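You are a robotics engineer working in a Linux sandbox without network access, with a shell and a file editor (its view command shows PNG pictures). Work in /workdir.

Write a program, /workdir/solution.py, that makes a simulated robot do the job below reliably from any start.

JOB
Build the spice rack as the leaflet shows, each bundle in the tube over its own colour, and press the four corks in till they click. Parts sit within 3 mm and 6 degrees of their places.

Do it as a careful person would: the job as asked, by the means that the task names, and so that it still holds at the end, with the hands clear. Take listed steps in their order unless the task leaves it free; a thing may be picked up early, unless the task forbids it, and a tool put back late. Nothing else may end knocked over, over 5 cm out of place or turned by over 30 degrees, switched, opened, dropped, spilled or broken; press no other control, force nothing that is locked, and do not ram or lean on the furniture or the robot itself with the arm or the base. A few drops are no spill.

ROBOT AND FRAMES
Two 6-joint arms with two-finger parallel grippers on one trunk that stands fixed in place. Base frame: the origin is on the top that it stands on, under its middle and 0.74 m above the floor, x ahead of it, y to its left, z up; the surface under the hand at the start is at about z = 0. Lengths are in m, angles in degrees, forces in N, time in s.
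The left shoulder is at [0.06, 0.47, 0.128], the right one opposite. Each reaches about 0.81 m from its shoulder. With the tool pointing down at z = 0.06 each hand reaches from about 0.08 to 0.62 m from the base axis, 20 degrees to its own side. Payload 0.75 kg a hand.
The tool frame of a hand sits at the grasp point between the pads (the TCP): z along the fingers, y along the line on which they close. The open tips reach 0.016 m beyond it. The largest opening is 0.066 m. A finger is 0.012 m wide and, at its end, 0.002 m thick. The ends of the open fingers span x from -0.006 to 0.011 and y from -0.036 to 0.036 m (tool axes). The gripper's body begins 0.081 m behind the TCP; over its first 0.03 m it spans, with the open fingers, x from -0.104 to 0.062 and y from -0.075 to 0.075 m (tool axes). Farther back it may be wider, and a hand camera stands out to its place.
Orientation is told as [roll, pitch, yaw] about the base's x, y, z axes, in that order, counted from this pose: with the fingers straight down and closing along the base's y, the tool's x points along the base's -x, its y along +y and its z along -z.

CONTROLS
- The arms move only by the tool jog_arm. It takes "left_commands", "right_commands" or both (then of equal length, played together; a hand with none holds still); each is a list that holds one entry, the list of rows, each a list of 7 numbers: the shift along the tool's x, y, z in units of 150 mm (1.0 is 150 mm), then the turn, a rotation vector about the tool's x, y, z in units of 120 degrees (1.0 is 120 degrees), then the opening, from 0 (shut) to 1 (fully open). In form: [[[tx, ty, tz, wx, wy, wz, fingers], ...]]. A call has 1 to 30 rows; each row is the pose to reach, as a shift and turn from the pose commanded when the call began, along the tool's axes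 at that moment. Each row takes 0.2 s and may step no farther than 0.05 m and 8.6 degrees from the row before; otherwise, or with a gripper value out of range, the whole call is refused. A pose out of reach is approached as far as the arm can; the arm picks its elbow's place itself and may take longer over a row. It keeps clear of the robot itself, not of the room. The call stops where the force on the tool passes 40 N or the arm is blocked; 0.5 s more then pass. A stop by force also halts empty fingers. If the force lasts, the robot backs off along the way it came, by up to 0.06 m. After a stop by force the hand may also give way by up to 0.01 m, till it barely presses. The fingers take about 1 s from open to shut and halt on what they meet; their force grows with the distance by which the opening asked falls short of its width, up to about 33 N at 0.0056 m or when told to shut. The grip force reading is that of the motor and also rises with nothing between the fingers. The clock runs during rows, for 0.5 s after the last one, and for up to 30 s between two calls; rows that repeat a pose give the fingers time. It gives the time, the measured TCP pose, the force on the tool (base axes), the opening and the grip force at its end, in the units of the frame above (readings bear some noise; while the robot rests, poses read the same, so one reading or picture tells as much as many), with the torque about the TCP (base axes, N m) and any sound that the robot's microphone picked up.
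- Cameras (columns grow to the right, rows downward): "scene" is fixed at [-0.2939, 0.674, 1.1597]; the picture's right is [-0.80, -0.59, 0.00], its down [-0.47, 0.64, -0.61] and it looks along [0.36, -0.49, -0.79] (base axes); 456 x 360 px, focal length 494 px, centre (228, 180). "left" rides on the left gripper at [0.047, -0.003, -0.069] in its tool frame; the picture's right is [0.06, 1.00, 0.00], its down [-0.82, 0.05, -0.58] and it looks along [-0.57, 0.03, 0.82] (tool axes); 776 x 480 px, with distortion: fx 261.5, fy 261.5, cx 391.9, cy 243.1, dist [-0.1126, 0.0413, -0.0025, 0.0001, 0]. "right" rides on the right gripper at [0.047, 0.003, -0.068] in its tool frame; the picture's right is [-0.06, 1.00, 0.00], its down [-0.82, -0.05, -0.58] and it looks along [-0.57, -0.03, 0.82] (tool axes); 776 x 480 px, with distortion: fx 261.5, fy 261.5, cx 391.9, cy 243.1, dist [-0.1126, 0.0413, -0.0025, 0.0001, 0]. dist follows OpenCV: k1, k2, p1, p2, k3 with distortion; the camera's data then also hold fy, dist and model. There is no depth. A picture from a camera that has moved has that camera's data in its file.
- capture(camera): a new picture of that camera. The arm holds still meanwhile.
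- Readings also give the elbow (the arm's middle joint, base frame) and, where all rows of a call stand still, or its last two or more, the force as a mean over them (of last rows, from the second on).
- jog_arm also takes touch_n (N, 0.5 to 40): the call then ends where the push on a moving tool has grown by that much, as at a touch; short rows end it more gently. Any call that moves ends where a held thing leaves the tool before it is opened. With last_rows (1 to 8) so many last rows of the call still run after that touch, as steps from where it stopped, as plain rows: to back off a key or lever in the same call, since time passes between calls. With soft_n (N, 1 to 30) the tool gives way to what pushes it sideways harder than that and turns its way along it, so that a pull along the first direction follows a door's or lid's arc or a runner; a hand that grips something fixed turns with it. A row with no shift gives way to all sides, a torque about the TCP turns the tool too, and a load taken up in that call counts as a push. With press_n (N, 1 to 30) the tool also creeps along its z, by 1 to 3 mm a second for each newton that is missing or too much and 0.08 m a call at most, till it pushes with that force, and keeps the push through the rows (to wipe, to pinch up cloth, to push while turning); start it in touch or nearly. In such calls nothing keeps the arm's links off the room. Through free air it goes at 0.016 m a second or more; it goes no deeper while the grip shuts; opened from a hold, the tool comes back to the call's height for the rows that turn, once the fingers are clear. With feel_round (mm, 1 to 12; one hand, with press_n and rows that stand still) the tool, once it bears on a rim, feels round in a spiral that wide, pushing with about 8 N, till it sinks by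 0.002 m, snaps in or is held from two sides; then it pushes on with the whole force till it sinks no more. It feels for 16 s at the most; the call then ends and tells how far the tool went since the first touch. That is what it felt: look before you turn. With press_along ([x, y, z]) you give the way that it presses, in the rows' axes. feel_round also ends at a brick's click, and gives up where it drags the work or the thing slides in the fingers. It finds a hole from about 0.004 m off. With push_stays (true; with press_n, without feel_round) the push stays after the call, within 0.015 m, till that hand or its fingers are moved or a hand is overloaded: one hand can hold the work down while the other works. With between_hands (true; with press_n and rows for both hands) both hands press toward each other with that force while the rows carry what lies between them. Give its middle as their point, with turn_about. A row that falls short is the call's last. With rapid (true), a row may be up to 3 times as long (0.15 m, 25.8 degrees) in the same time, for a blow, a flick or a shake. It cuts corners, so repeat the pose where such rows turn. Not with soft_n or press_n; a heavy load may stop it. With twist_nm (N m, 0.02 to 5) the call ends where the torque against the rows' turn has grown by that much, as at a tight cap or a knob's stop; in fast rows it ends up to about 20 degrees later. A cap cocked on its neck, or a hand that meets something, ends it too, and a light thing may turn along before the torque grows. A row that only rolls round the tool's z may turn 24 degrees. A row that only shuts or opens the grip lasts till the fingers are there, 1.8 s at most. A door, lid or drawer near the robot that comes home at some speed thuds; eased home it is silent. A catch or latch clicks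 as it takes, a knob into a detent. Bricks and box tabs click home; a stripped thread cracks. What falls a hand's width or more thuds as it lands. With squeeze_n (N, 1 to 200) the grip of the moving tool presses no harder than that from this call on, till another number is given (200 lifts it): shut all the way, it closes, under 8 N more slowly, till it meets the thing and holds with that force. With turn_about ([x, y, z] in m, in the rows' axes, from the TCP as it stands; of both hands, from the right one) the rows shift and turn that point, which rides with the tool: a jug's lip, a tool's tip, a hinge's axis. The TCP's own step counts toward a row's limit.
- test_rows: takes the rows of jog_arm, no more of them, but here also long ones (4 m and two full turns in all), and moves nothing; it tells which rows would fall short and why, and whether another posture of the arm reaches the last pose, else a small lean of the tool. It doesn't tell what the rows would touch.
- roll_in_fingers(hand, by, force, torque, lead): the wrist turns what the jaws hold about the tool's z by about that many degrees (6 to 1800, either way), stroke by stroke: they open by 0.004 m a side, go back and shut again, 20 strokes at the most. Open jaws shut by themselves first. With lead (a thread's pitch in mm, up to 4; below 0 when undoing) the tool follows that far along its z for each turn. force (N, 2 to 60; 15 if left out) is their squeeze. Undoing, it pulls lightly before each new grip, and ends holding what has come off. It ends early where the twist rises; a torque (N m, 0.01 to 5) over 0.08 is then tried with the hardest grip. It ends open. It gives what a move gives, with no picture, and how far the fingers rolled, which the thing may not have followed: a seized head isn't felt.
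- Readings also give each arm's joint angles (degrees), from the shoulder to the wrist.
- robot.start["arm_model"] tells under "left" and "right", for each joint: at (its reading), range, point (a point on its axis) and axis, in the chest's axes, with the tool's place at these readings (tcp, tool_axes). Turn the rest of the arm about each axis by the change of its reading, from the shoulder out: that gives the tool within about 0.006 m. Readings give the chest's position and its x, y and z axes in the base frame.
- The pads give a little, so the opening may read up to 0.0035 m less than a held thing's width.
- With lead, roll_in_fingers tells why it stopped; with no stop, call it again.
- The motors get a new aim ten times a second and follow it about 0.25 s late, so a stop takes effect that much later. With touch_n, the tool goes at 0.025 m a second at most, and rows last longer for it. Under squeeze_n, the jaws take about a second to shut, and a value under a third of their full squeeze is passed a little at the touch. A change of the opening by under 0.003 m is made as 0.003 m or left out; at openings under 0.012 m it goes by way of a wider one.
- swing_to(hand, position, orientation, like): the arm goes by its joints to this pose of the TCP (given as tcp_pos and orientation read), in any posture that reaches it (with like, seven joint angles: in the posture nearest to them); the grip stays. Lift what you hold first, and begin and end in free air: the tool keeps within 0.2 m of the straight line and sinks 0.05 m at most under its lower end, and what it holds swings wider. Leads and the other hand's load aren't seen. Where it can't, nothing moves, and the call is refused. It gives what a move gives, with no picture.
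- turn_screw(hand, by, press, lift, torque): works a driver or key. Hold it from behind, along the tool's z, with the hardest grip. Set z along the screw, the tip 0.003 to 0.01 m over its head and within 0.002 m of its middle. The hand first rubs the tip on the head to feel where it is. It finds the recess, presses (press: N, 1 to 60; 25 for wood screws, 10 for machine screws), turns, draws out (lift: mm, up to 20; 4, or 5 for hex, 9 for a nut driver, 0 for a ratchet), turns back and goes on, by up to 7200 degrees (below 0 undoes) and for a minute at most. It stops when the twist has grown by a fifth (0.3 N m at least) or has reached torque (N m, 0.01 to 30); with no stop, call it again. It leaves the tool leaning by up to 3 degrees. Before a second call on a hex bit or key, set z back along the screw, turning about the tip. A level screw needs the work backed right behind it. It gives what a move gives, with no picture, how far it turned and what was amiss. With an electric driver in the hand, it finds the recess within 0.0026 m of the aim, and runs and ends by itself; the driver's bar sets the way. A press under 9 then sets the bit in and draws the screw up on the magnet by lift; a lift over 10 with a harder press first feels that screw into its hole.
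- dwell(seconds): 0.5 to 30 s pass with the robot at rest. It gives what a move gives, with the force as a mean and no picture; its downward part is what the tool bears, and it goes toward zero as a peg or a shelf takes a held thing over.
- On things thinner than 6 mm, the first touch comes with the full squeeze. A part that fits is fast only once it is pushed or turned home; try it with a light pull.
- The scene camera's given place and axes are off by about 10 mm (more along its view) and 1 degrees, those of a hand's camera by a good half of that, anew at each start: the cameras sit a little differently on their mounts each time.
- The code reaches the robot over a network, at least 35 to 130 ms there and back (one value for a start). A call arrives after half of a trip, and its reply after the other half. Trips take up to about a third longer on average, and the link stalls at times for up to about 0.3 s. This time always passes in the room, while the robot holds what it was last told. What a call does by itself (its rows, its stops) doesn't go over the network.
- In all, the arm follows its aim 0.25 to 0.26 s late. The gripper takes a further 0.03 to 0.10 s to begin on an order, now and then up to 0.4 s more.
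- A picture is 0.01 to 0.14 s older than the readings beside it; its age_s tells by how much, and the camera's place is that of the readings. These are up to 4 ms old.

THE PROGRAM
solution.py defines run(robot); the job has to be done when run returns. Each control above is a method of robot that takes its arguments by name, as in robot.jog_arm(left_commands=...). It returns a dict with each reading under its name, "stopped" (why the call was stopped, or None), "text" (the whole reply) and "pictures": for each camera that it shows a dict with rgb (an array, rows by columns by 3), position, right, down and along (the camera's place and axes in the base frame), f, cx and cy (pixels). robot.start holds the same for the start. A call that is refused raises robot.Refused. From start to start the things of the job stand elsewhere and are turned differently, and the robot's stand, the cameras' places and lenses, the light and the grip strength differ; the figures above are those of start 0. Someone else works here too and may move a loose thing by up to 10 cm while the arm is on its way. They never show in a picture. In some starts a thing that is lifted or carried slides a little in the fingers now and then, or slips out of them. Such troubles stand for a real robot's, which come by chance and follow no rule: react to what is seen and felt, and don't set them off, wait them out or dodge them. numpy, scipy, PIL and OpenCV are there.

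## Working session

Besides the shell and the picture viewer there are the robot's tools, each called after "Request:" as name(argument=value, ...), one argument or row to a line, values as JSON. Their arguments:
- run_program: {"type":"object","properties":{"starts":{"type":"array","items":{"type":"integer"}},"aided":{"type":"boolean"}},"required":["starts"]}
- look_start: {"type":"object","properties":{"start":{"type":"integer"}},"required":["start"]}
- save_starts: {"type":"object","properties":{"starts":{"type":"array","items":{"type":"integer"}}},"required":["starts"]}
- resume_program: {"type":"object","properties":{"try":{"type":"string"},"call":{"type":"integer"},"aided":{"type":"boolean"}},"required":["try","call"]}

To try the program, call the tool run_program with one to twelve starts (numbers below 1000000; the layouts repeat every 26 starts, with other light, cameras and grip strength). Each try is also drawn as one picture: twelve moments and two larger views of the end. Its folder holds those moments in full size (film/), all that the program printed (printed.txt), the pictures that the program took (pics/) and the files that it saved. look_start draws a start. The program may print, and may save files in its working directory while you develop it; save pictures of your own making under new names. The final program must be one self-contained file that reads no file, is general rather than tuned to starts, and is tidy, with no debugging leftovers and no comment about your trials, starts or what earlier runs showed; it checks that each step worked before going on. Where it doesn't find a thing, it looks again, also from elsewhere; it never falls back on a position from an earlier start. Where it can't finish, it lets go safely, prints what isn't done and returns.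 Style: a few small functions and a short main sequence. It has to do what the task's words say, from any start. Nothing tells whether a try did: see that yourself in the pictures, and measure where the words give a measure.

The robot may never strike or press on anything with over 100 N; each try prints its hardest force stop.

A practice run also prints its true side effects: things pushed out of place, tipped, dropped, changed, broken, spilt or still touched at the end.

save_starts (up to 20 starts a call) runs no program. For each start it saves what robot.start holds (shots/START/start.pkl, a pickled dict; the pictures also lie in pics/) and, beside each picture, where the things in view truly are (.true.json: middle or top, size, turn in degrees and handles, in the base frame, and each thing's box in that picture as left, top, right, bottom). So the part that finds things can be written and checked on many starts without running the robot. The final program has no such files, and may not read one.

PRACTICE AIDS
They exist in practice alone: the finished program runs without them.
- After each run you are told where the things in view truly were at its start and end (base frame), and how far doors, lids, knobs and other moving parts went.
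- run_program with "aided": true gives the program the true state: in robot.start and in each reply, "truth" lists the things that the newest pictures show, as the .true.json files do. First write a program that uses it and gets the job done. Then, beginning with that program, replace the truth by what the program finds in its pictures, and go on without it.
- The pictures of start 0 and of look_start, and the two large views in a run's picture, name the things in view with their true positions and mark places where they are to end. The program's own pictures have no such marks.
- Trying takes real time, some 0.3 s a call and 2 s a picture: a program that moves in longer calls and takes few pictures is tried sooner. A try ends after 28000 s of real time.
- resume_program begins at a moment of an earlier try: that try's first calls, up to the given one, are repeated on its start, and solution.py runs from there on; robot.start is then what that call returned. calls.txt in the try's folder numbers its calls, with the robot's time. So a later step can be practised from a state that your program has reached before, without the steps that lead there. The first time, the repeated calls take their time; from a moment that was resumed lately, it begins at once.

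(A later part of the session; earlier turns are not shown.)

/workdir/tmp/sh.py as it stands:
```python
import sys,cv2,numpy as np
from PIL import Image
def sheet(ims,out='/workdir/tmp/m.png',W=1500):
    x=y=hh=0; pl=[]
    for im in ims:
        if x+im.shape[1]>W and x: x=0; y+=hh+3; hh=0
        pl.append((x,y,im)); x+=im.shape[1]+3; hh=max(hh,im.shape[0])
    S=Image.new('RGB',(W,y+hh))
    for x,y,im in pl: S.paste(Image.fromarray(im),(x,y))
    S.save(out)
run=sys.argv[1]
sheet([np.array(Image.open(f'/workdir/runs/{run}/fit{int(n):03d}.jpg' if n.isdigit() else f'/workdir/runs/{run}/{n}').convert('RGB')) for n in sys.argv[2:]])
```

```bash
cd /workdir && cat src/d_arm.py src/e_world.py; cat dbg/log.py; ls
```

```text
# ---------------------------------------------------------------- the arms

WIDE_OPEN = 0.066
LEAST_BEND = 10 * DEG  # a straighter elbow may flip over
MOST_LEAN = 60 * DEG  # of the upper arm backward, which keeps the elbow out of the room
# For each joint: how much the upper arm, forearm and hand weigh on it; and in degrees its
# friction, its further friction for each metre of that lever, and its sag for each metre.
BURDEN = np.array([[0, 0, 0], [1, 0.75, 0.25], [0, 1, 0.4], [0, 0, 1], [0, 0, 1], [0, 0, 0]])
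FRICTION, LOAD_FRICTION, SAG = np.array([[0.15, 0.46, 0.37, 0.13, 0.24, 0.17],
                                         [0, 1.64, 0.13, 0.56, 0.15, 0],
                                         [0, 3.36, 1.23, 2.31, 1.09, 0]]) * DEG
STIFFNESS = np.array([170, 170, 250, 58, 58, 27])  # N m per radian


def camera_pose(picture):
    axes = np.c_[picture["right"], picture["down"], picture["along"]]
    return pose(Rotation.from_matrix(axes).as_matrix(), picture["position"])


class Arm:
    """One arm's kinematics and moves. Joints and poses are the true ones, as calibrated."""

    def __init__(self, robot, side):
        model = robot.start["arm_model"][side]
        self.robot, self.side, self.partner = robot, side, None
        self.signs = np.array([-1, 1, 1, -1, 1, -1]) if side == "left" else np.ones(6)
        self.limits = np.sort([self.radians(ends) for ends in np.transpose(model["range"])], axis=0)
        spans = np.diff([*np.array(model["point"])[[1, 3, 5]], model["tcp"]], axis=0)
        waist, shoulder = self.radians(model["at"])[:2]
        self.shoulder = np.add(model["point"][1], robot.start["chest position"])
        self.links = norm(spans, axis=1)
        self.bend = np.arctan2(spans[0] @ rot(Z * waist) @ X, spans[0, 2]) - shoulder
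        self.limits[0, 1:3] = -MOST_LEAN, self.bend + LEAST_BEND
        self.errors = np.zeros(12)
        self.load, self.grip, self.opening, self.table_colour = None, None, WIDE_OPEN, None
        self.heard = ""
        self.note(robot.start)
        self.aim, self.trim = self.read, 0
        self.mount = inv(self.forward(self.read)) @ camera_pose(robot.start["pictures"][side])

    def radians(self, angles):
        return np.delete(angles, 2) * self.signs * DEG

    def note(self, reply):
        axes = Rotation.from_euler("xyz", reply[self.side + "_orientation"], degrees=True).as_matrix()
        rough = self.radians(reply[self.side + "_joint angles"])
        fine = self.postures(pose(axes @ DOWN, reply[self.side + "_tcp_pos"]), -1)
        self.read = next((q for q in fine if abs(q - rough).max() < DEG), rough)
        self.width, self.reply = reply[self.side + "_width"], reply

    def call(self, control, **arguments):
        reply = getattr(self.robot, control)(**arguments)
        for arm in (self, self.partner):
            arm.heard += reply["text"].partition("heard:")[2]
            if control != "capture":
                arm.note(reply)
        return reply

    def forearm(self, q):
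        waist = rot(Z * q[0])
        elbow = self.shoulder + waist @ rot(Y * (q[1] + self.bend)) @ Z * self.links[0]
        return pose(waist @ rot(Y * (q[1] + q[2])), elbow)

    def forward(self, q):
        wrist = pose(rot(Z * q[3]) @ rot(Y * q[4]) @ rot(Z * q[5]), Z * self.links[1])
        return self.forearm(q) @ wrist @ shift(Z * self.links[2])

    def postures(self, tool, margin=4 * DEG):
        """The sets of joint angles that give this tool pose."""
        upper, fore, hand = self.links
        wrist = tool[:3, 3] - tool[:3, 2] * hand - self.shoulder
        cosine = (wrist @ wrist - upper ** 2 - fore ** 2) / (2 * upper * fore)
        if abs(cosine) >= 1:
            return []
        elbow, waist = np.arccos(cosine), bearing(wrist)
        lift = np.arccos(wrist[2] / norm(wrist)) - np.arctan2(fore * np.sin(elbow), upper + fore * cosine)
        rest = (rot(Z * waist) @ rot(Y * (lift + elbow))).T @ tool[:3, :3]
        both = np.array([[waist, lift - self.bend, elbow + self.bend, bearing(way * rest[:, 2]),
                          way * np.arccos(np.clip(rest[2, 2], -1, 1)),
                          np.arctan2(way * rest[2, 1], -way * rest[2, 0])] for way in (1, -1)])
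        return [q for q in both if np.minimum(q - self.limits[0], self.limits[1] - q).min() > margin]

    def follow(self, tool, q, margin=DEG):
        """The posture for this tool pose that continues posture q, if there is one."""
        return next((new for new in self.postures(tool, margin) if abs(new - q).max() < 60 * DEG), None)

    def onward(self, tool, q):
        if (new := self.follow(tool, q)) is None:
            raise Trouble(f"the {self.side} arm cannot reach along there")
        return new

    def camera(self, read, errors=None):
        """The camera's pose at these joint readings. errors: six joint offsets, six of the mount."""
        errors = self.errors if errors is None else errors
        return self.forward(read + errors[:6]) @ self.mount @ twist(errors[6:])

    def command(self, q, way):
        """The aim that brings the soft joints to q, each coming forward (way 1) or back (-1)."""
        fore, tool = self.forearm(q), self.forward(q)
        links = [fore[:3, 3] - self.shoulder, fore[:3, 2] * self.links[1], tool[:3, 2] * self.links[2]]
        axes = [Z, fore[:3, 1], fore[:3, 1], fore[:3, 2], fore[:3, :3] @ rot(Z * q[3]) @ Y, tool[:3, 2]]
        lever = (np.cross(Z, BURDEN @ links) * axes).sum(1)
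        return q - self.errors[:6] + self.trim + way * (FRICTION + LOAD_FRICTION * abs(lever)) - SAG * lever

    @property
    def q(self):
        return self.read + self.errors[:6]

    @property
    def tool(self):
        return self.forward(self.q)

    @property
    def held(self):
        return self.tool @ inv(self.grip)

    @property
    def holding(self):
        return bool(self.load) and self.width > 0.4 * self.load.kind.width

    @property
    def clicked(self):
        return "snap" in self.heard or "click" in self.heard

    def fingers(self, tool, opening):
        return [(FINGER, tool @ pose(rot(Z * turn)) @ shift(Y * opening / 2)) for turn in (0, np.pi)]

    def limbs(self, q):
        return [(HAND, self.forward(q)), (FOREARM, self.forearm(q))]

    def bodies(self, q):
        """The arm in this posture, with what it holds."""
        tool = self.forward(q)
        held = [(self.load.kind.hull, tool @ inv(self.grip))] if self.load else []
        return self.fingers(tool, self.width) + self.limbs(q) + held

    def aims(self, path):
        """What to command so that the joints pass through these postures."""
        steps = np.diff([self.q, *path], axis=0) / (0.06 * DEG)
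        ways = itertools.accumulate(steps, lambda way, step: np.clip(way + step, -1, 1), initial=0)
        return [self.command(q, way) for q, way in zip(path, list(ways)[1:])]

    def swing(self, q):
        """Goes by the joints to this posture, by halves where need be. Tells whether it got there."""
        tips = np.array([self.forward(between)[:3, 3] for between in np.linspace(self.q, q, 7)])
        straight = norm(tips - np.linspace(tips[0], tips[-1], 7), axis=1).max() < 0.12
        level, span = tips[:, 2].min() > min(tips[[0, -1], 2]) - 0.03, abs(q - self.q).max()
        if straight and level and span < 150 * DEG and self.order_swing(q):
            return abs(self.q - q).max() < 8 * DEG
        cuts = [self.q + (q - self.q) * share for share in (0.5, 0.35, 0.65)]
        cut = max(cuts, key=lambda cut: min(abs(cut[4]), 15 * DEG))
        return span > 12 * DEG and self.swing(cut) and self.swing(q)

    def order_swing(self, q):
        """Tells whether the robot took the order."""
        self.trim = 0
        aim = self.aims([q])[0]
        tool = self.forward(aim)
        angles = Rotation.from_matrix(tool[:3, :3] @ DOWN).as_euler("xyz", degrees=True)
        try:
            self.call("swing_to", hand=self.side, position=tool[:3, 3].tolist(), orientation=angles.tolist(),
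                      like=np.insert(aim * self.signs / DEG, 2, 0).tolist())
        except self.robot.Refused:
            return False
        self.aim = self.read if self.reply["stopped"] else aim
        self.check_hold()
        if self.reply["stopped"]:
            raise Trouble(f"the {self.side} arm was stopped on its way")
        return True

    def jog(self, aims, **options):
        steps = [inv(self.forward(self.aim)) @ self.forward(aim) for aim in aims]
        rows = [[*(step[:3, 3] / 0.15), *(rotvec(step) / (120 * DEG)), self.opening / WIDE_OPEN]
                for step in steps]
        try:
            self.call("jog_arm", **{self.side + "_commands": [np.array(rows).tolist()]}, **options)
        except self.robot.Refused as refusal:
            raise Trouble(f"the {self.side} arm refuses a move: {refusal}") from refusal
        short = "out of reach" in self.reply["text"]
        self.aim = self.read if short or self.reply["stopped"] else aims[-1]
        self.check_hold()
        if short and norm((self.tool - self.forward(aims[-1] + self.errors[:6]))[:3, 3]) > 0.02:
            raise Trouble(f"the {self.side} arm falls short")

    def check_hold(self):
        if self.load and not self.holding:
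            raise Lost(f"the {self.load.kind.name} is not in the fingers")

    def glide(self, goal, pace=0.008):
        """Moves the tool along a straight line."""
        start, path = self.tool, [self.q]
        length = max(norm((goal - start)[:3, 3]) / pace, norm(rotvec(goal @ inv(start))) / (3 * DEG))
        for share in np.linspace(0, 1, int(np.clip(length + 1, 2, 30)) + 1)[1:]:
            path.append(self.onward(blend(start, goal, share), path[-1]))
        self.jog(self.aims(path[1:]))

    def steer(self, goal, tolerance=0.0012, tries=3, pace=0.004):
        """Glides through free air to the goal, again and again till the tool is close to it."""
        for _ in range(tries):
            self.glide(goal, pace)
            self.trim = self.trim + 0.3 * (self.onward(goal, self.q) - self.q)
            if norm((self.tool - goal)[:3, 3] * (1, 1, 0.5)) < tolerance:
                break

    def stir(self, goal, radius):
        """Takes the held part to its goal in small criss-cross strokes, which spare the stiff shoulder."""
        def spot(q):
            off = inv(goal) @ self.forward(q) @ inv(self.grip)
            return np.r_[off[:3, 3], rotvec(off) * norm(self.load.kind.hull.skin[:, :2], axis=1).max()]

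        end, rows = self.onward(goal @ self.grip, self.q), np.arange(1, 31)
        ways = (rows / 14 + CHANCE.uniform(0, 2)) * np.pi
        slopes = np.transpose([(spot(end + tiny) - spot(end)) * 1e5 for tiny in np.eye(6) / 1e5])
        sideways = np.linalg.pinv(slopes * (1, 0, 1, 1, 1, 1), 1e-3)[:, :2]
        strokes = radius * np.sin(rows * np.pi / 3) * [np.cos(ways), np.sin(ways)]
        shares = np.interp(rows, (0, 3, 30), (0, 0.45, 1))[:, None]
        self.jog(self.aims(self.q + (end - self.q) * shares + (sideways @ strokes).T))

    def push(self, point, force):
        """Bears with this force on what the tool touches at the point."""
        local = move(inv(self.tool), point)
        torques = [(move(self.forward(self.q + tiny), local) - point) @ force * 1e5
                   for tiny in np.eye(6) / 1e5]
        aim = self.command(self.q, np.clip(torques, -1, 1)) + torques / STIFFNESS
        self.jog([*np.linspace(self.aim, aim, 5)[1:], aim, aim])

    def open_to(self, width, **options):
        if width != self.opening:
            self.opening = width
            self.jog([self.aim], **options)


# ---------------------------------------------------------------- moving about and looking

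SIGHT_LINE = 12 * DEG


class World:
    """The arms, what is known to be on the table, and safe ways among it all."""

    def __init__(self, robot):
        self.robot, self.arms = robot, [Arm(robot, side) for side in ("left", "right")]
        self.arms[0].partner, self.arms[1].partner = self.arms[::-1]
        self.fixed = [(TRUNK, np.eye(4))] + [(ARM_BASE, shift(arm.shoulder)) for arm in self.arms]
        self.unseen = [(UNSEEN, np.eye(4))]
        self.parts, self.foot, self.sightings, self.built = [], None, [], {}
        self.strip, self.setbacks, self.close_ups, self.tried_lookouts = None, 0, [], []

    def things(self, *without):
        held = [arm.load for arm in self.arms]
        return self.fixed + [part.body for part in self.parts if part not in (*without, *held)]

    def obstacles(self, arm, avoid=()):
        other = arm.partner
        return planes_of([*self.things(), *self.unseen, *other.bodies(other.q), *avoid, (TABLE, np.eye(4))])

    def detours(self, arm, goal):
        """Lists of postures to go by: none, then over either end, then ever more at random."""
        def over(q, height):
            return [arm.follow(shift(Z * height) @ arm.forward(q), q)] if height else []

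        for first, last in sorted(itertools.product((0, 0.05, 0.1, 0.16), repeat=2), key=sum):
            yield over(arm.q, first) + over(goal, last)
        for spread in np.linspace(0.4, 2, 100):
            noise = CHANCE.normal((0, -0.2, -0.1, 0, 0, 0), (0.2, 0.2, 0.2, 0.3, 0.4, 0.4), (3, 6)) * spread
            vias = np.clip(np.linspace(arm.q, goal, 3) + noise, *(arm.limits + [[0.1], [-0.1]]))
            yield from ([vias[1]], [vias[0], vias[2]])

    def clear_way(self, arm, stops, planes, margin=0.03):
        """Whether the way by these postures has room all round; near its ends, as much as there."""
        def room(q):
            return gap(arm.bodies(q), planes)

        ends = [(q, room(q) - 0.003) for q in (stops[0], stops[-1])]
        way = np.vstack([np.linspace(a, b, int(abs(b - a) @ [40, 40, 35, 15, 20, 10]) + 3)[1:]
                         for a, b in zip(stops, stops[1:])])
        return all(room(q) > min(margin, *(there + margin * abs(q - end).max() for end, there in ends))
                   for q in CHANCE.permutation(way))

    def route(self, arm, goal):
        planes = self.obstacles(arm)
        for margin in (0.03, 0.015):
            for vias in self.detours(arm, goal):
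                if all(q is not None and abs(q[4]) > 14 * DEG for q in vias) \
                        and self.clear_way(arm, [arm.q, *vias, goal], planes, margin):
                    return [*vias, goal]
        raise Trouble(f"the {arm.side} arm finds no free way")

    def travel(self, arm, goal):
        for _ in range(3):
            if all(arm.swing(q) for q in self.route(arm, goal)):
                return
        raise Trouble(f"the {arm.side} arm will not go there")

    def postures(self, arm, tools, avoid=()):
        """The postures for these tool poses that have room and keep the wrist well bent."""
        planes = self.obstacles(arm, avoid)
        for tool in tools:
            for q in sorted(arm.postures(tool), key=lambda q: abs(q[3])):
                if abs(q[4]) > 15 * DEG and gap(arm.bodies(q), planes) > 0.025:
                    yield q

    def reach(self, arm, postures):
        """Goes to the first of these postures that there is a way to. Tells whether there was one."""
        for q in itertools.islice(postures, 6):
            with contextlib.suppress(Trouble):
                self.travel(arm, q)
                return True
        return False

    def park(self, arm):
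        side = np.sign(arm.shoulder[1])
        tools = [pose(DOWN, (0.25, side * y, z)) for y in (0.4, 0.5) for z in (0.25, 0.32)]
        if norm((arm.tool - tools[0])[:3]) > 0.1:
            self.reach(arm, self.postures(arm, tools))

    def view(self, arm):
        """A new picture from this hand, once it has come to rest."""
        arm.call("dwell", seconds=0.8)
        return self.view_of(arm, arm.call("capture", camera=arm.side)["pictures"][arm.side])

    def view_of(self, arm, picture):
        other = arm.partner
        hands = planes_of(arm.fingers(arm.tool, arm.width) + other.bodies(other.q)[:4])
        hands[..., 3] -= 0.007 if self.unseen else 0.002
        view = View(picture, arm.camera(arm.read), hands, arm.table_colour)
        view.arm, view.read = arm, arm.read
        return view


def looking(arm, point, azimuth, slant, distance, roll=0):
    """The tool pose from which the hand's camera looks at the point."""
    axes = leaning(azimuth, slant, roll)
    return pose(axes @ rot(Y * SIGHT_LINE), point - axes[:, 2] * distance) @ shift(-arm.mount[:3, 3])
import pickle,time,os,functools,traceback
np.set_printoptions(precision=1,suppress=True,linewidth=200)
LOGF=open('log.txt','w'); T0=time.time(); STATE={'n':0,'fit':0,'quiet':0,'caps':0}
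def say(*a): print(f"[{STATE['n']}|{time.time()-T0:.0f}]",*a,file=LOGF,flush=True)
def _show(v,look,M,s=2,pad=25):
    ol=v.outline(look,M)
    if not ol: return np.zeros((20,20,3),np.uint8)
    uv=np.vstack([o[2] for o in ol]); h,w=v.rgb.shape[:2]
    x0,y0=np.maximum(uv.min(0)-pad,0).astype(int); x1,y1=np.minimum(uv.max(0)+pad,(w,h)).astype(int)
    im=cv2.resize(np.clip(v.rgb[y0:y1,x0:x1]*1.4,0,255).astype(np.uint8),None,fx=s,fy=s,interpolation=cv2.INTER_CUBIC)
    for a,b in uv: cv2.circle(im,(int((a-x0+.5)*s),int((b-y0+.5)*s)),0,(0,255,255),-1)
    return im[::-1,::-1] if v.camera[2,1]>0 else im
def _name(look):
    return next((k.name for k in [FOOT,LEAFLET]+[k for k,_ in KIT] if k.look[0][1] is look[0][1]),'?')
_fit=fit
def fit(views,look,guess,spread,frame=None,*a,**k):
    f=_fit(views,look,guess,spread,frame,*a,**k)
    if 'fits' in STATE: STATE['fits']=STATE['fits'][-12:]+[(f,views,look,guess,spread,frame)]
    if not STATE['quiet']: _logfit(f,views,look,guess,spread,frame)
    return f
def _logfit(f,views,look,guess,spread,frame,note=''):
    if 1:
        STATE['fit']+=1; fr=guess[:3,3] if frame is None else frame[:3,3]
        say('  fit#%d'%STATE['fit'],_name(look),'%.2f'%f.score,'d',(move(f.pose@inv(guess),fr)-fr)*1000,rotvec(f.pose@inv(guess))/DEG,note,'sd',np.sqrt(np.diag(f.cover))/np.repeat([MM,DEG],3))
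        ims=[_show(v,look,f.pose) for v in views]; H=max(i.shape[0] for i in ims)
        cv2.imwrite('fit%03d.jpg'%STATE['fit'],np.hstack([np.pad(i,((0,H-i.shape[0]),(0,3),(0,0))) for i in ims])[...,::-1])
        pickle.dump(([(v.tag,v.camera,v.blocks,v.table_colour) for v in views],_name(look),guess,spread,frame,f.pose),open('fit%03d.pkl'%STATE['fit'],'wb'))
def _wrap(name,quiet=False,after=None):
    fn=globals()[name]
    def w(*a,**k):
        say(name); STATE['quiet']+=quiet
        try: r=fn(*a,**k)
        except Trouble as e: say(name,'TROUBLE',e); raise
        finally: STATE['quiet']-=quiet
        if after: after(r,*a)
        return r
    globals()[name]=w
def _save(world,tag):
    pickle.dump(dict(arms=[{k:v for k,v in vars(a).items() if k not in('robot','load','reply','partner')} for a in world.arms],loads=[world.parts.index(a.load) if a.load in world.parts else None for a in world.arms],
        parts=[(p.kind.name,p.pose,p.home) for p in world.parts],unseen=bool(world.unseen),built={(k.name,x):world.parts.index(p) for (k,x),p in world.built.items()}),open(f"state_{STATE['n']}_{tag}.pkl",'wb'))
def _load(world,f):
    d=pickle.load(open(f,'rb')); K={k.name:k for k in [FOOT,LEAFLET]+[k for k,_ in KIT]}
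    world.parts=[Part(K[n],p,h) for n,p,h in d['parts']]; world.foot=world.parts[0]; world.unseen=world.unseen if d['unseen'] else []
    world.built={(K[k],x):world.parts[i] for (k,x),i in d.get('built',{}).items()}
    for a,v,l in zip(world.arms,d['arms'],d['loads']): vars(a).update(v); a.load=None if l is None else world.parts[l]
_wrap('calibrate',True,lambda r,w:say('misfit',adjust(w),np.array([s.found.score*100 for s in w.sightings]).round().astype(int),[a.errors[:6]/DEG for a in w.arms]))
_wrap('survey',True,lambda r,w:(say(' '.join(p.kind.name[:4]+'%.0f,%.0f'%tuple(p.middle[:2]*1000)+('/%.1f'%p.pose[2,2] if p.kind is CORK else '') for p in w.parts if not(p.home and w.setbacks))),_save(w,'survey')))
def _plan(w,p):
    say('plan',p.part.kind.name,p.seat.x if p.seat else 'TABLE %s'%(p.goal[:2,3]*1000).round(),p.arm.side,'cost %.1f'%p.cost,'open',round(p.opening*1000),'from',p.part.middle*1000,'above',(p.above/DEG).round(),'toolz',(p.goal@p.grip)[:3,2]*10,'toolx',(p.goal@p.grip)[:3,0]*10,'grip',p.grip[:3,3]*1000)
_transfer=transfer
def transfer(w,p):
    _plan(w,p)
    try: _transfer(w,p)
    except Trouble as e: say('TROUBLE',e); raise
    _save(w,'placed'); STATE['done']=STATE.get('done',0)+1
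    if STATE['done']>=globals().get('NSTOP',99): raise SystemExit
_wrap('lookouts',False,lambda r,w,arm,pts,*a:say('eyes',[(arm.camera(q)[:3,3]-np.mean(pts,0))*1000 for q in r]))
_glide=Arm.glide
def glide(self,goal,*a,**k):
    _glide(self,goal,*a,**k); e=(self.tool-goal)[:3,3]*1000; s=''
    if self.load: s=f"tip {(self.tool@inv(self.grip)-goal@inv(self.grip))[:3,3]*1000} z {(self.tool@inv(self.grip))[2,3]*1000:.1f}"
    say('  glide',self.side[0],'z%.1f'%(goal[2,3]*1000),'err',e,rotvec(self.tool@inv(goal))/DEG,s,'lead',(self.aim-self.read)/DEG,'w%.1f'%(self.width*1000),self.reply['stopped'] or '')
Arm.glide=glide
_peck=peck
def peck(arm,goal,h):
    r=_peck(arm,goal,h); say('PECK',arm.load.kind.name,'%.0f'%(h*1000),r,((arm.held-goal)[:3,3]-Z*h)*1000); return r
_dip=dip
def dip(arm,goal,h):
    r=_dip(arm,goal,h); say('PECK dip','%.0f'%(h*1000),r,((arm.held-goal)[:3,3]-Z*h)*1000); return r
_mh=measure_held
def measure_held(world,arm,views):
    g=arm.held; STATE['quiet']+=1; STATE['fits']=[]
    try: return _mh(world,arm,views)
    finally:
        STATE['quiet']-=1; a=max(STATE['fits'],key=lambda a:a[0].score,default=None)
        if a: _logfit(*a[:3],g,a[4],None,' '.join('%.0f'%(a[0].score*100) for a in STATE['fits']))
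_lower=lower
def lower(arm,goal,h,*a):
    _lower(arm,goal,h,*a); say('LOWER',height_over(arm,goal)<max(h,0)+.004,(arm.held-goal)[:3,3]*1000)
_stir=Arm.stir
def stir(self,goal,r):
    _stir(self,goal,r); say('  stir',(self.held-goal)[:3,3]*1000,'z %.1f'%(self.held[2,3]*1000))
Arm.stir=stir
_cc=colour_change
def colour_change(*a):
    r=_cc(*a); say('  change %.3f'%r); return r
_push=Arm.push
def push(self,point,force):
    t0=self.tool; _push(self,point,force); r=self.reply
    say('PUSH',self.side[0],force,r.get(self.side+'_mean force'),'tip',(move(self.tool@inv(t0),point)-point)*1000,'CLICK'*self.clicked)
Arm.push=push
_wrap('press'); _wrap('follow_foot',True); _wrap('free_hands')
_wrap('bundle_order',False,lambda r,w:say([k.name for k in r]))
_swing=Arm.swing
def swing(self,q):
    q0=self.q; r=_swing(self,q)
    if not r: say('SWING MISS',self.side,q0/DEG,q/DEG,self.q/DEG)
    return r
Arm.swing=swing
class Spy:
    def __init__(s,r): s.r=r; s.start=r.start; s.Refused=r.Refused
    def __getattr__(s,n):
        def f(**k):
            try: r=getattr(s.r,n)(**k)
            except s.r.Refused as e: say('REFUSED',n,e); raise
            STATE['n']+=1
            if n=='capture':
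                STATE['truth']=r.get('truth'); STATE['pic']=f"{STATE['n']:03d}_{k['camera']}"; p=r['pictures'][k['camera']]
                pickle.dump({**{a:b for a,b in p.items() if a!='rgb'},'sig':p['rgb'][::40,::40].copy()},open('p'+STATE['pic']+'.pkl','wb'))
            extra=[l for l in r['text'].split('\n') if not l.startswith(('left_','right_','time_s','chest','stopped')) and 'joints allow' not in l and 'stops so far' not in l and l.strip()]
            if n!='capture' and (r['stopped'] or 'press_n' in k or extra): say('  ',n,{a:b for a,b in k.items() if 'commands' not in a},(r['stopped'] or '')[17:90],extra)
            return r
        return f
_view=World.view
def view(self,arm):
    v=_view(self,arm); v.tag=STATE['pic']
    if not STATE['quiet']: say('  view',v.tag)
    return v
World.view=view
_run=run
def run(robot):
    try: _run(Spy(robot))
    except Exception: say(traceback.format_exc()); print(traceback.format_exc()[-100:])
build.py
dbg
dev
lg.sh
lw.sh
pics
res.py
runs
shots
solution.py
src
start0
tmp
```

```bash
cd /workdir && cat lw.sh; ls tries 2>/dev/null | tail -5; ls -d */ | head -30; ./lw.sh 051_start58 0 100000 | grep -n -i -E "setback|stop|force" | head -40
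```

```text
#!/bin/bash
# window of a log: lw.sh RUN FROM TO [width]
grep -v "  view\|lookouts\|REFUSED\| foot [01]\.\|^ " runs/$1*/log.txt | sed 's/ sd \[.*//; s/ lead \[[^]]*\]//; s/  */ /g; s/\[ /[/g' | awk -F'[[|]' -v a=$2 -v b=$3 '$2>=a && $2<=b' | cut -c1-${4:-170}
dbg/
dev/
pics/
runs/
shots/
src/
start0/
tmp/
148:[359|969] jog_arm {} (left hand): the force on the tool passed its limit at 40 N (the readings []
149:[359|969] glide l z25.0 err [0.8 -1.2 10. ] [-0.5 -0. -0.1] tip [0.8 -1.3 10. ] z 22.5 w45.1 stopped in row 2 (left hand): the force on the tool passed its limit at 40 N 
151:[361|972] jog_arm {} (left hand): the force on the tool passed its limit at 52 N (the reading []
152:[361|972] glide l z12.0 err [1.2 -1.8 21.4] [-1.1 -0.2 -0.1] tip [1.2 -2. 21.3] z 20.8 w45.1 stopped in row 10 (left hand): the force on the tool passed its limit at 52 N
```

```bash
cd /workdir && ./lw.sh 051_start58 170 372 230 | cut -c1-230 | head -170
```

```text
[170|409] glide l z78.5 err [0.6 -0.1 -1.2] [0.4 -0.1 0.3] tip [0.3 -0. -0.8] z 70.3 w19.6 
[177|421] glide l z111.1 err [-0.7 -0.7 1.2] [-0.1 -0.2 -0. ] tip [-0.5 -0.8 1.2] z 48.2 w19.6 
[179|429] eyes [array([-121. , -54.9, 135.6]), array([4.2, -131.4, 131.1])]
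[186|440] fit#15 post 0.66 d [0.4 -0.6 1.8] [-0.7 0. -0.3] 66 65 66 66 65 65 65 66 65 66 66
[187|442] glide l z100.4 err [-0.3 0. -0.5] [0. 0.2 -0.1] tip [-0.4 0.1 -0.5] z 37.5 w19.6 
[188|450] stir [0.1 -0.4 -1.4] z 27.6
[189|458] stir [0.5 -0.8 -0.6] z 23.4
[189|458] PECK post 20 True [0.5 -0.8 -9.6]
[190|461] glide l z73.8 err [0.5 -0.2 2.7] [-0.2 -0. 0.1] tip [0.5 -0.4 2.7] z 14.1 w19.2 
[190|461] LOWER True [0.5 -0.4 1.1]
[196|471] fit#19 post 0.87 d [-1. 0.7 -2.1] [0.5 1. 0.2] 87
[198|474] glide l z84.8 err [0.5 -0. -1.2] [-0. 0.1 0.3] w29.4 
[199|475] glide l z113.6 err [0.2 -0.1 -1. ] [0. -0. 0.] w29.4 
[205|481] fit#22 post 0.85 d [-0.1 0.4 -1.2] [-0.1 0.3 -0.1] 
[205|482] plan rail 0 left cost 2.9 open 62 from [205.4 218.8 7.6] above [-66. 13. 108. 9. 88. 15.] toolz [5. 0.3 -8.7] toolx [8.6 0.6 5. ] grip [0.8 -0. 18.3]
[213|492] fit#23 rail 0.93 d [-0.6 -0. 0.4] [-0. 0. -0.1] 
[215|494] glide l z48.8 err [-0.2 -0.6 0.6] [-0.1 -0.1 0. ] w61.9 
[216|496] glide l z18.8 err [0.5 0.1 0.1] [-0.1 0. -0.1] w61.9 
[218|500] glide l z78.8 err [-0.7 0.5 -1.3] [0.2 0. 0.2] tip [-0.7 0.6 -1.3] z 59.4 w45.1 
[221|506] glide l z145.1 err [0.7 0.7 -3.9] [0.6 0.3 -0.1] tip [0.6 0.9 -3.9] z 123.1 w45.1 
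[222|507] glide l z145.1 err [0.6 0.1 -2.3] [0.2 0.1 -0.1] tip [0.6 0.1 -2.3] z 124.7 w45.1 
[225|517] eyes [array([1. , -171.7, 79.2]), array([184.8, -171.6, 129.2])]
[230|528] fit#26 rail 0.53 d [0.8 1.3 -2.3] [-1.2 0.5 0. ] 53 19 53 16 13 11 11 8 10 31 53
[230|528] fit#27 post 0.68 d [3.1 4. -0.2] [0.5 0.4 -0. ] 
[230|528] fit#28 post 0.49 d [-2.3 4.1 -2.8] [1.9 -0.8 -0. ] 
[231|530] glide l z136.8 err [-0.8 0.2 -0.4] [-0.3 0.1 0.3] tip [-0.9 0. -0.4] z 116.1 w45.1 
[232|540] stir [1.2 -0.6 3.2] z 110.6
[233|549] stir [0.6 0.8 8.4] z 110.8
[234|559] stir [2.3 0.1 3.4] z 100.8
[234|559] PECK rail 20 True [2.3 0.1 -10.6]
[235|561] glide l z109.8 err [2.8 -1.1 10.5] [-0.6 -1.3 0.1] tip [3.3 -1.3 10.5] z 99.9 w45.1 
[236|571] stir [3.1 -1.2 7.1] z 99.9
[236|571] LOWER False [3.1 -1.2 8.5]
[243|587] fit#31 rail 0.50 d [-1.1 -0. 2.6] [-0.8 6.9 0.6] 16 13 50 11 50 12 50 5 14 20 13
[244|591] glide l z137.2 err [-0.5 0.4 -1.3] [0.1 0.1 0.2] tip [-0.5 0.4 -1.3] z 118.1 w45.1 
[245|593] glide l z143.1 err [-0.5 -0.4 -0.4] [0.1 0.2 -0.1] tip [-0.5 -0.4 -0.4] z 125.0 w45.1 
[250|603] fit#34 rail 0.54 d [0.4 -0.4 -0.8] [0.1 -0.2 -0.2] 52 23 52 20 54 11 9 7 6 30 52
[250|603] fit#35 post 0.67 d [2.8 3.1 -0.6] [0.1 0.5 -0. ] 
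[250|603] fit#36 post 0.46 d [-1.7 3.2 -2.8] [1.4 -0.6 -0. ] 
[251|605] glide l z134.8 err [-0.5 0.2 1.9] [-0.1 -0.3 -0. ] tip [-0.4 0.1 1.9] z 118.1 w45.1 
[252|613] stir [0.1 -0.1 4. ] z 111.3
[253|623] stir [2.8 -1.4 8.8] z 111.0
[254|632] stir [3.5 -1.6 13.7] z 111.0
[254|632] PECK rail 20 False [3.5 -1.6 -0.3]
[255|633] glide l z137.7 err [-1.4 -1. -0.5] [0.1 0.1 0.2] tip [-1.5 -1. -0.5] z 118.7 w45.1 
[256|634] glide l z143.8 err [0.1 0.1 -0.6] [-0.1 -0.2 0.2] tip [0.1 0.1 -0.6] z 124.7 w45.1 
[261|643] fit#39 rail 0.55 d [-1. 0. 1.7] [-0.3 2.1 -0.1] 55 18 55 16 55 9 7 6 5 24 55
[261|643] fit#40 post 0.73 d [3.4 3.5 -0.1] [0.3 0. -0. ] 
[261|643] fit#41 post 0.59 d [-2.5 4.2 -2.9] [1.8 -0.8 -0. ] 
[262|645] glide l z133.3 err [-0.4 0.5 0.4] [0.2 0.2 0.2] tip [-0.5 0.6 0.4] z 116.9 w45.1 
[263|654] stir [-0.2 0.7 -1. ] z 106.4
[264|664] stir [1.4 1.5 -0.1] z 102.4
[264|664] PECK rail 20 True [1.4 1.5 -9.1]
[265|666] glide l z107.2 err [3.7 -1. 11.4] [-0.7 -1.3 -0. ] tip [4.1 -1.2 11.4] z 101.9 w45.1 
[266|675] stir [4.1 -0.4 7.3] z 101.7
[266|675] LOWER False [4.1 -0.4 10.3]
[273|689] fit#44 rail 0.48 d [-0.1 -0.8 0.7] [-0.8 6.8 -0.4] 28 25 28 11 48 8 48 5 15 42 19
[274|692] glide l z135.6 err [-0.3 -1.3 -2.1] [0.1 0.2 -0.1] tip [-0.3 -1.3 -2.1] z 117.3 w45.1 
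[275|694] glide l z141.4 err [0.5 0.5 -2.2] [0.3 0.1 0.1] tip [0.4 0.6 -2.2] z 123.2 w45.1 
[280|703] fit#47 rail 0.56 d [-0.3 0.3 -0.3] [-0.2 0.1 0. ] 56 28 56 29 55 11 11 9 7 27 49
[280|703] fit#48 post 0.60 d [3.1 4.1 -0.3] [0.4 0.3 -0. ] 
[280|703] fit#49 post 0.50 d [-1.4 3.4 -1.6] [1.3 -0.7 -0. ] 
[281|705] glide l z133.1 err [0.2 -1.7 1.5] [-0.1 -0.1 -0.1] tip [0.2 -1.7 1.5] z 118.5 w45.1 
[282|707] glide l z133.1 err [-0.1 -1. -0.3] [0.1 0. -0.1] tip [-0.1 -1. -0.3] z 116.7 w45.1 
[283|716] stir [0.4 0.1 4.1] z 112.1
[284|725] stir [2.5 -2.1 8.8] z 111.9
[285|734] stir [1.7 -1.8 13.4] z 111.4
[285|734] PECK rail 20 False [1.7 -1.8 -0.6]
[286|736] glide l z136.1 err [0. 0.1 -1.2] [-0.1 0.1 -0.1] tip [0. 0.1 -1.2] z 118.8 w45.1 
[287|737] glide l z142.1 err [1.1 0.1 1.7] [-0.3 -0.1 -0.1] tip [1.2 0. 1.7] z 127.7 w45.1 
[293|750] fit#52 rail 0.55 d [-0.3 0.3 0.6] [0.2 2. 0.2] 55 21 55 20 55 8 9 8 6 22 55
[293|750] fit#53 post 0.69 d [3.9 4.7 -0.3] [0.4 0.5 -0. ] 
[293|751] fit#54 post 0.53 d [-1.7 4. -3. ] [2. -1. -0.] 
[294|753] glide l z131.8 err [-0.6 -0. -1.7] [0.1 0.3 -0.1] tip [-0.7 -0. -1.7] z 114.6 w45.1 
[295|763] stir [0.8 1.8 0.7] z 108.0
[296|773] stir [1.8 -0.4 0. ] z 102.4
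[296|773] PECK rail 20 True [1.8 -0.4 -9. ]
[297|776] glide l z105.8 err [2. -1.2 10.9] [-1.1 -1.3 0.2] tip [2.3 -1.5 10.9] z 101.3 w45.1 
[298|786] stir [3.1 -1.6 6.9] z 101.3
[298|786] LOWER False [3.1 -1.6 10. ]
[305|801] fit#57 rail 0.47 d [-1.6 -0.1 0.6] [-0.5 6.6 0.4] 22 43 22 10 47 10 47 4 15 43 20
[306|805] glide l z134.2 err [-0.3 0.2 -1.8] [0. 0.1 -0.1] tip [-0.3 0.2 -1.8] z 117.5 w45.1 
[307|807] glide l z140.0 err [-0.6 0. -1.4] [0. 0.1 0.2] tip [-0.6 0. -1.4] z 123.9 w45.1 
[312|816] fit#60 rail 0.54 d [1.8 0.8 -0.7] [0.3 -0.2 -0.4] 54 54 53 16 14 11 12 8 9 36 52
[312|816] fit#61 post 0.68 d [3.6 5. 0. ] [0.4 0.4 -0. ] 
[312|816] fit#62 post 0.38 d [-1.8 4. -0.2] [2.2 -1.2 -0. ] 
[313|818] glide l z133.3 err [0.1 0.8 -0.2] [0.3 0. 0.1] tip [0.1 0.9 -0.2] z 117.6 w45.1 
[314|826] stir [1.1 0.6 2.1] z 111.0
[315|836] stir [0.5 -0.7 1.8] z 105.7
[315|836] PECK rail 20 True [0.5 -0.7 -7.2]
[316|838] glide l z109.1 err [0.7 -1.4 9. ] [-0.7 -0.9 -0.4] tip [1. -1.6 9.1] z 102.8 w45.1 
[317|847] stir [0.8 -2.1 3.6] z 101.3
[317|847] LOWER False [0.8 -2.1 8.4]
[323|861] fit#65 rail 0.50 d [-1.5 -1.4 1.1] [-0.3 -3.5 0. ] 50 50 50 50 10 40 11 10 13 50 10
[324|864] glide l z135.1 err [-0.4 0.4 -1.5] [-0.1 -0.1 -0.2] tip [-0.4 0.4 -1.5] z 119.4 w45.1 
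[325|866] glide l z141.4 err [-0.4 0.2 -0.9] [-0.1 -0.1 -0.2] tip [-0.4 0.2 -0.9] z 126.0 w45.1 
[330|875] fit#68 rail 0.45 d [0.5 0.9 -2.9] [0.6 -0.1 -0.1] 43 20 43 18 43 14 11 8 12 38 45
[330|875] fit#69 post 0.67 d [3.6 4.6 -1.2] [0.3 0.6 -0. ] 
[330|875] fit#70 post 0.48 d [-2.4 4.8 -0.7] [2. -0.9 -0. ] 
[331|878] glide l z134.4 err [-0.1 0.4 2.7] [-0.1 -0.2 0.1] tip [-0.1 0.4 2.7] z 119.8 w45.1 
[332|879] glide l z134.4 err [-0.2 0.2 -0.3] [-0. 0.1 0.1] tip [-0.3 0.2 -0.3] z 116.7 w45.1 
[333|887] stir [1.2 0.8 0.3] z 108.3
[334|897] stir [-0.1 -1.3 0.5] z 103.5
[334|897] PECK rail 20 True [-0.1 -1.3 -8.5]
[335|900] glide l z108.9 err [1.2 -1.1 8.1] [-0.7 -0.8 0. ] tip [1.4 -1.3 8.2] z 99.6 w45.1 
[336|911] stir [2.5 -0.4 3.1] z 98.6
[337|913] glide l z107.4 err [3. -1.1 8.3] [-0.8 -1.2 -0.2] tip [3.3 -1.3 8.3] z 98.3 w45.1 
[338|922] stir [3.1 -1.8 7.5] z 98.1
[338|922] LOWER False [3.1 -1.8 6.1]
[345|938] fit#73 rail 0.46 d [-1.1 1. 3. ] [-0.6 6.3 -0.1] 22 22 45 14 46 12 46 6 14 42 46
[346|942] glide l z134.4 err [-0.1 -0.1 -1.9] [0. 0.1 -0. ] tip [-0.1 -0.1 -1.9] z 118.2 w45.1 
[347|943] glide l z140.1 err [-1. -1.1 0.8] [-0.3 -0.1 -0.1] tip [-1. -1.2 0.8] z 126.8 w45.1 
[352|953] fit#76 rail 0.53 d [1.4 0.2 1.5] [-0. -0.1 -0.2] 53 53 53 24 15 13 11 9 8 33 9
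[352|953] fit#77 post 0.62 d [3.4 4.8 -2.9] [0.3 0.2 -0. ] 
[352|953] fit#78 post 0.29 d [-1. 3.7 -0.2] [1.8 -1. -0. ] 
[352|953] TROUBLE the post is no longer where it stood
[352|953] free_hands
[354|959] glide l z167.9 err [0.3 -0.5 -1.8] [0.1 -0. -0.1] tip [0.3 -0.5 -1.8] z 153.6 w45.1 
[358|967] glide l z25.0 err [-0.5 0.7 10.9] [-0. -0.2 -0. ] tip [-0.4 0.7 10.9] z 23.4 w45.1 
[359|969] jog_arm {} (left hand): the force on the tool passed its limit at 40 N (the readings []
[359|969] glide l z25.0 err [0.8 -1.2 10. ] [-0.5 -0. -0.1] tip [0.8 -1.3 10. ] z 22.5 w45.1 stopped in row 2 (left hand): the force on the tool passed its limit at 40 N (the readings are from after the stop); the commanded pose i
[360|970] glide l z25.0 err [0.9 -1.3 9.7] [-0.7 -0.1 -0. ] tip [0.9 -1.5 9.6] z 22.1 w45.1 
[361|972] jog_arm {} (left hand): the force on the tool passed its limit at 52 N (the reading []
[361|972] glide l z12.0 err [1.2 -1.8 21.4] [-1.1 -0.2 -0.1] tip [1.2 -2. 21.3] z 20.8 w45.1 stopped in row 10 (left hand): the force on the tool passed its limit at 52 N (the readings are from after the stop); the commanded pose 
[363|975] glide l z52.8 err [0.6 -1. -3.6] [-0.3 -0.3 0.2] w54.2 
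[364|976] glide l z79.2 err [0.5 -1.7 -5.9] [0.1 -0.2 0.1] w54.2 
[365|977] follow_foot
[369|982] survey
```

```bash
cd /workdir && ./lw.sh 051_start58 369 470 200 | head -30; ls runs/051_start58*/ | head -20; ls runs/051_start58*/film runs/051_start58*/pics | head -120 | tr '\n' ' '; python tmp/sh.py 051_start58 26 27 28 31 76 78
```

```text
[369|982] survey
[430|1090] rail211,214 cork284,271/1.0 cork572,-416/1.0 cork402,-449/1.0 cork355,90/1.0 vani272,-372 cinn440,-244 lemo443,-280 veti458,-375 tube314,-172 tube237,-277 tube279,-331 tube471,-323
[430|1091] plan rail 0 left cost 3.1 open 62 from [210.6 213.8 7.4] above [-66. 17. 103. 8. 90. 14.] toolz [5. 0.3 -8.7] toolx [8.6 0.6 5. ] grip [-13.3 0. 18.5]
[434|1105] fit#79 rail 0.92 d [-0.6 0.5 0.3] [0. 0. -0.1] 
[436|1107] glide l z48.6 err [0.2 -0.2 0.5] [0. 0. -0.] w61.9 
[437|1108] glide l z18.6 err [0.6 -0.2 -0.4] [-0.1 0.1 0.1] w61.9 
[439|1112] glide l z78.6 err [-0.6 0.5 -2.8] [0.3 0.1 -0. ] tip [-0.6 0.6 -2.7] z 58.2 w45.1 
[443|1119] glide l z144.7 err [-0. -0.2 -2.3] [0.3 0.2 -0.2] tip [-0.1 -0.1 -2.3] z 124.7 w45.1 
[444|1125] eyes [array([-223.3, -208.8, 164.5]), array([70.8, -242.7, 117.1])]
[450|1135] fit#82 rail 0.85 d [1.7 1.7 -1.5] [-1.4 0.6 -0.5] 85
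[450|1135] fit#83 post 0.71 d [0.9 0.7 -1. ] [0.4 -0.1 -0. ] 
[450|1135] fit#84 post 0.72 d [0.2 0.9 -1.9] [-0.3 0.2 0. ] 
[451|1137] glide l z135.5 err [0.3 -0.3 0.3] [-0.2 0. 0. ] tip [0.3 -0.4 0.3] z 116.8 w45.1 
[452|1145] stir [-0. 2.1 -4.3] z 103.2
[452|1145] PECK rail 20 True [-0. 2.1 -8.3]
[453|1147] glide l z110.2 err [0. 0.8 1.4] [0. -0.2 0.3] tip [0.1 0.9 1.4] z 92.6 w45.1 
[453|1147] LOWER True [0.1 0.9 1.1]
[459|1159] fit#87 rail 0.78 d [-0.5 -1.6 1.1] [-0.7 -0.2 0.3] 78
[461|1162] glide l z143.0 err [-0.7 0.1 -1.2] [0.1 -0.1 0.1] w54.2 
[462|1163] glide l z171.7 err [0.2 -0.4 0.8] [-0.3 -0.2 0. ] w54.2 
[469|1170] fit#90 rail 0.85 d [0. 0.3 0.6] [-2.3 0.3 0.6] 
[469|1171] plan tube -69 right cost 3.2 open 42 from [237.4 -277.4 12.9] above [36. 3. 118. 9. 72. -149.] toolz [-0.6 9.6 -2.6] toolx [-0.2 2.6 9.7] grip [-7.7 -0. 120.1]
calls.txt
film
film.png
fit001.jpg
fit001.pkl
fit002.jpg
fit002.pkl
fit003.jpg
fit003.pkl
fit004.jpg
fit004.pkl
fit005.jpg
fit005.pkl
fit006.jpg
fit006.pkl
fit007.jpg
fit007.pkl
fit008.jpg
fit008.pkl
fit009.jpg
runs/051_start58/film: 00_0s.png 01_56s.png 02_114s.png 03_181s.png 04_315s.png 05_497s.png 06_691s.png 07_909s.png 08_1119s.png 09_1382s.png 10_1706s.png 11_2002s.png  runs/051_start58/pics: 000_left.json 000_left.png 000_right.json 000_right.png 000_scene.json 000_scene.png 004_left.json 004_left.png 008_left.json 008_left.png 014_left.json 014_left.png 022_left.json 022_left.png 027_left.json 027_left.png 031_left.json 031_left.png 036_left.json 036_left.png 041_left.json 041_left.png 049_left.json 049_left.png 054_left.json 054_left.png 061_right.json 061_right.png 066_right.json 066_right.png 074_right.json 074_right.png 080_right.json 080_right.png 089_right.json 089_right.png 094_right.json 094_right.png 099_right.json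 099_right.png 1011_right.json 1011_right.png 1014_right.json 1014_right.png 1020_right.json 1020_right.png 1023_right.json 1023_right.png 1028_right.json 1028_right.png 1031_right.json 1031_right.png 1039_left.json 1039_left.png 1043_left.json 1043_left.png 1046_left.json 1046_left.png 1049_left.json 1049_left.png 1052_left.json 1052_left.png 1055_left.json 1055_left.png 1058_left.json 1058_left.png 105_right.json 105_right.png 1061_right.json 1061_right.png 1065_right.json 1065_right.png 1068_right.json 1068_right.png 1071_right.json 1071_right.png 1074_right.json 1074_right.png 1077_left.json 1077_left.png 1089_right.json 1089_right.png 1092_right.json 1092_right.png 1098_right.json 1098_right.png 109_right.json 109_right.png 1102_right.json 1102_right.png 1108_right.json 1108_right.png 1113_right.json 1113_right.png 1118_right.json 1118_right.png 1121_right.json 1121_right.png 114_left.json 114_left.png 117_left.json 117_left.png 121_left.json 121_left.png 124_left.json 
```

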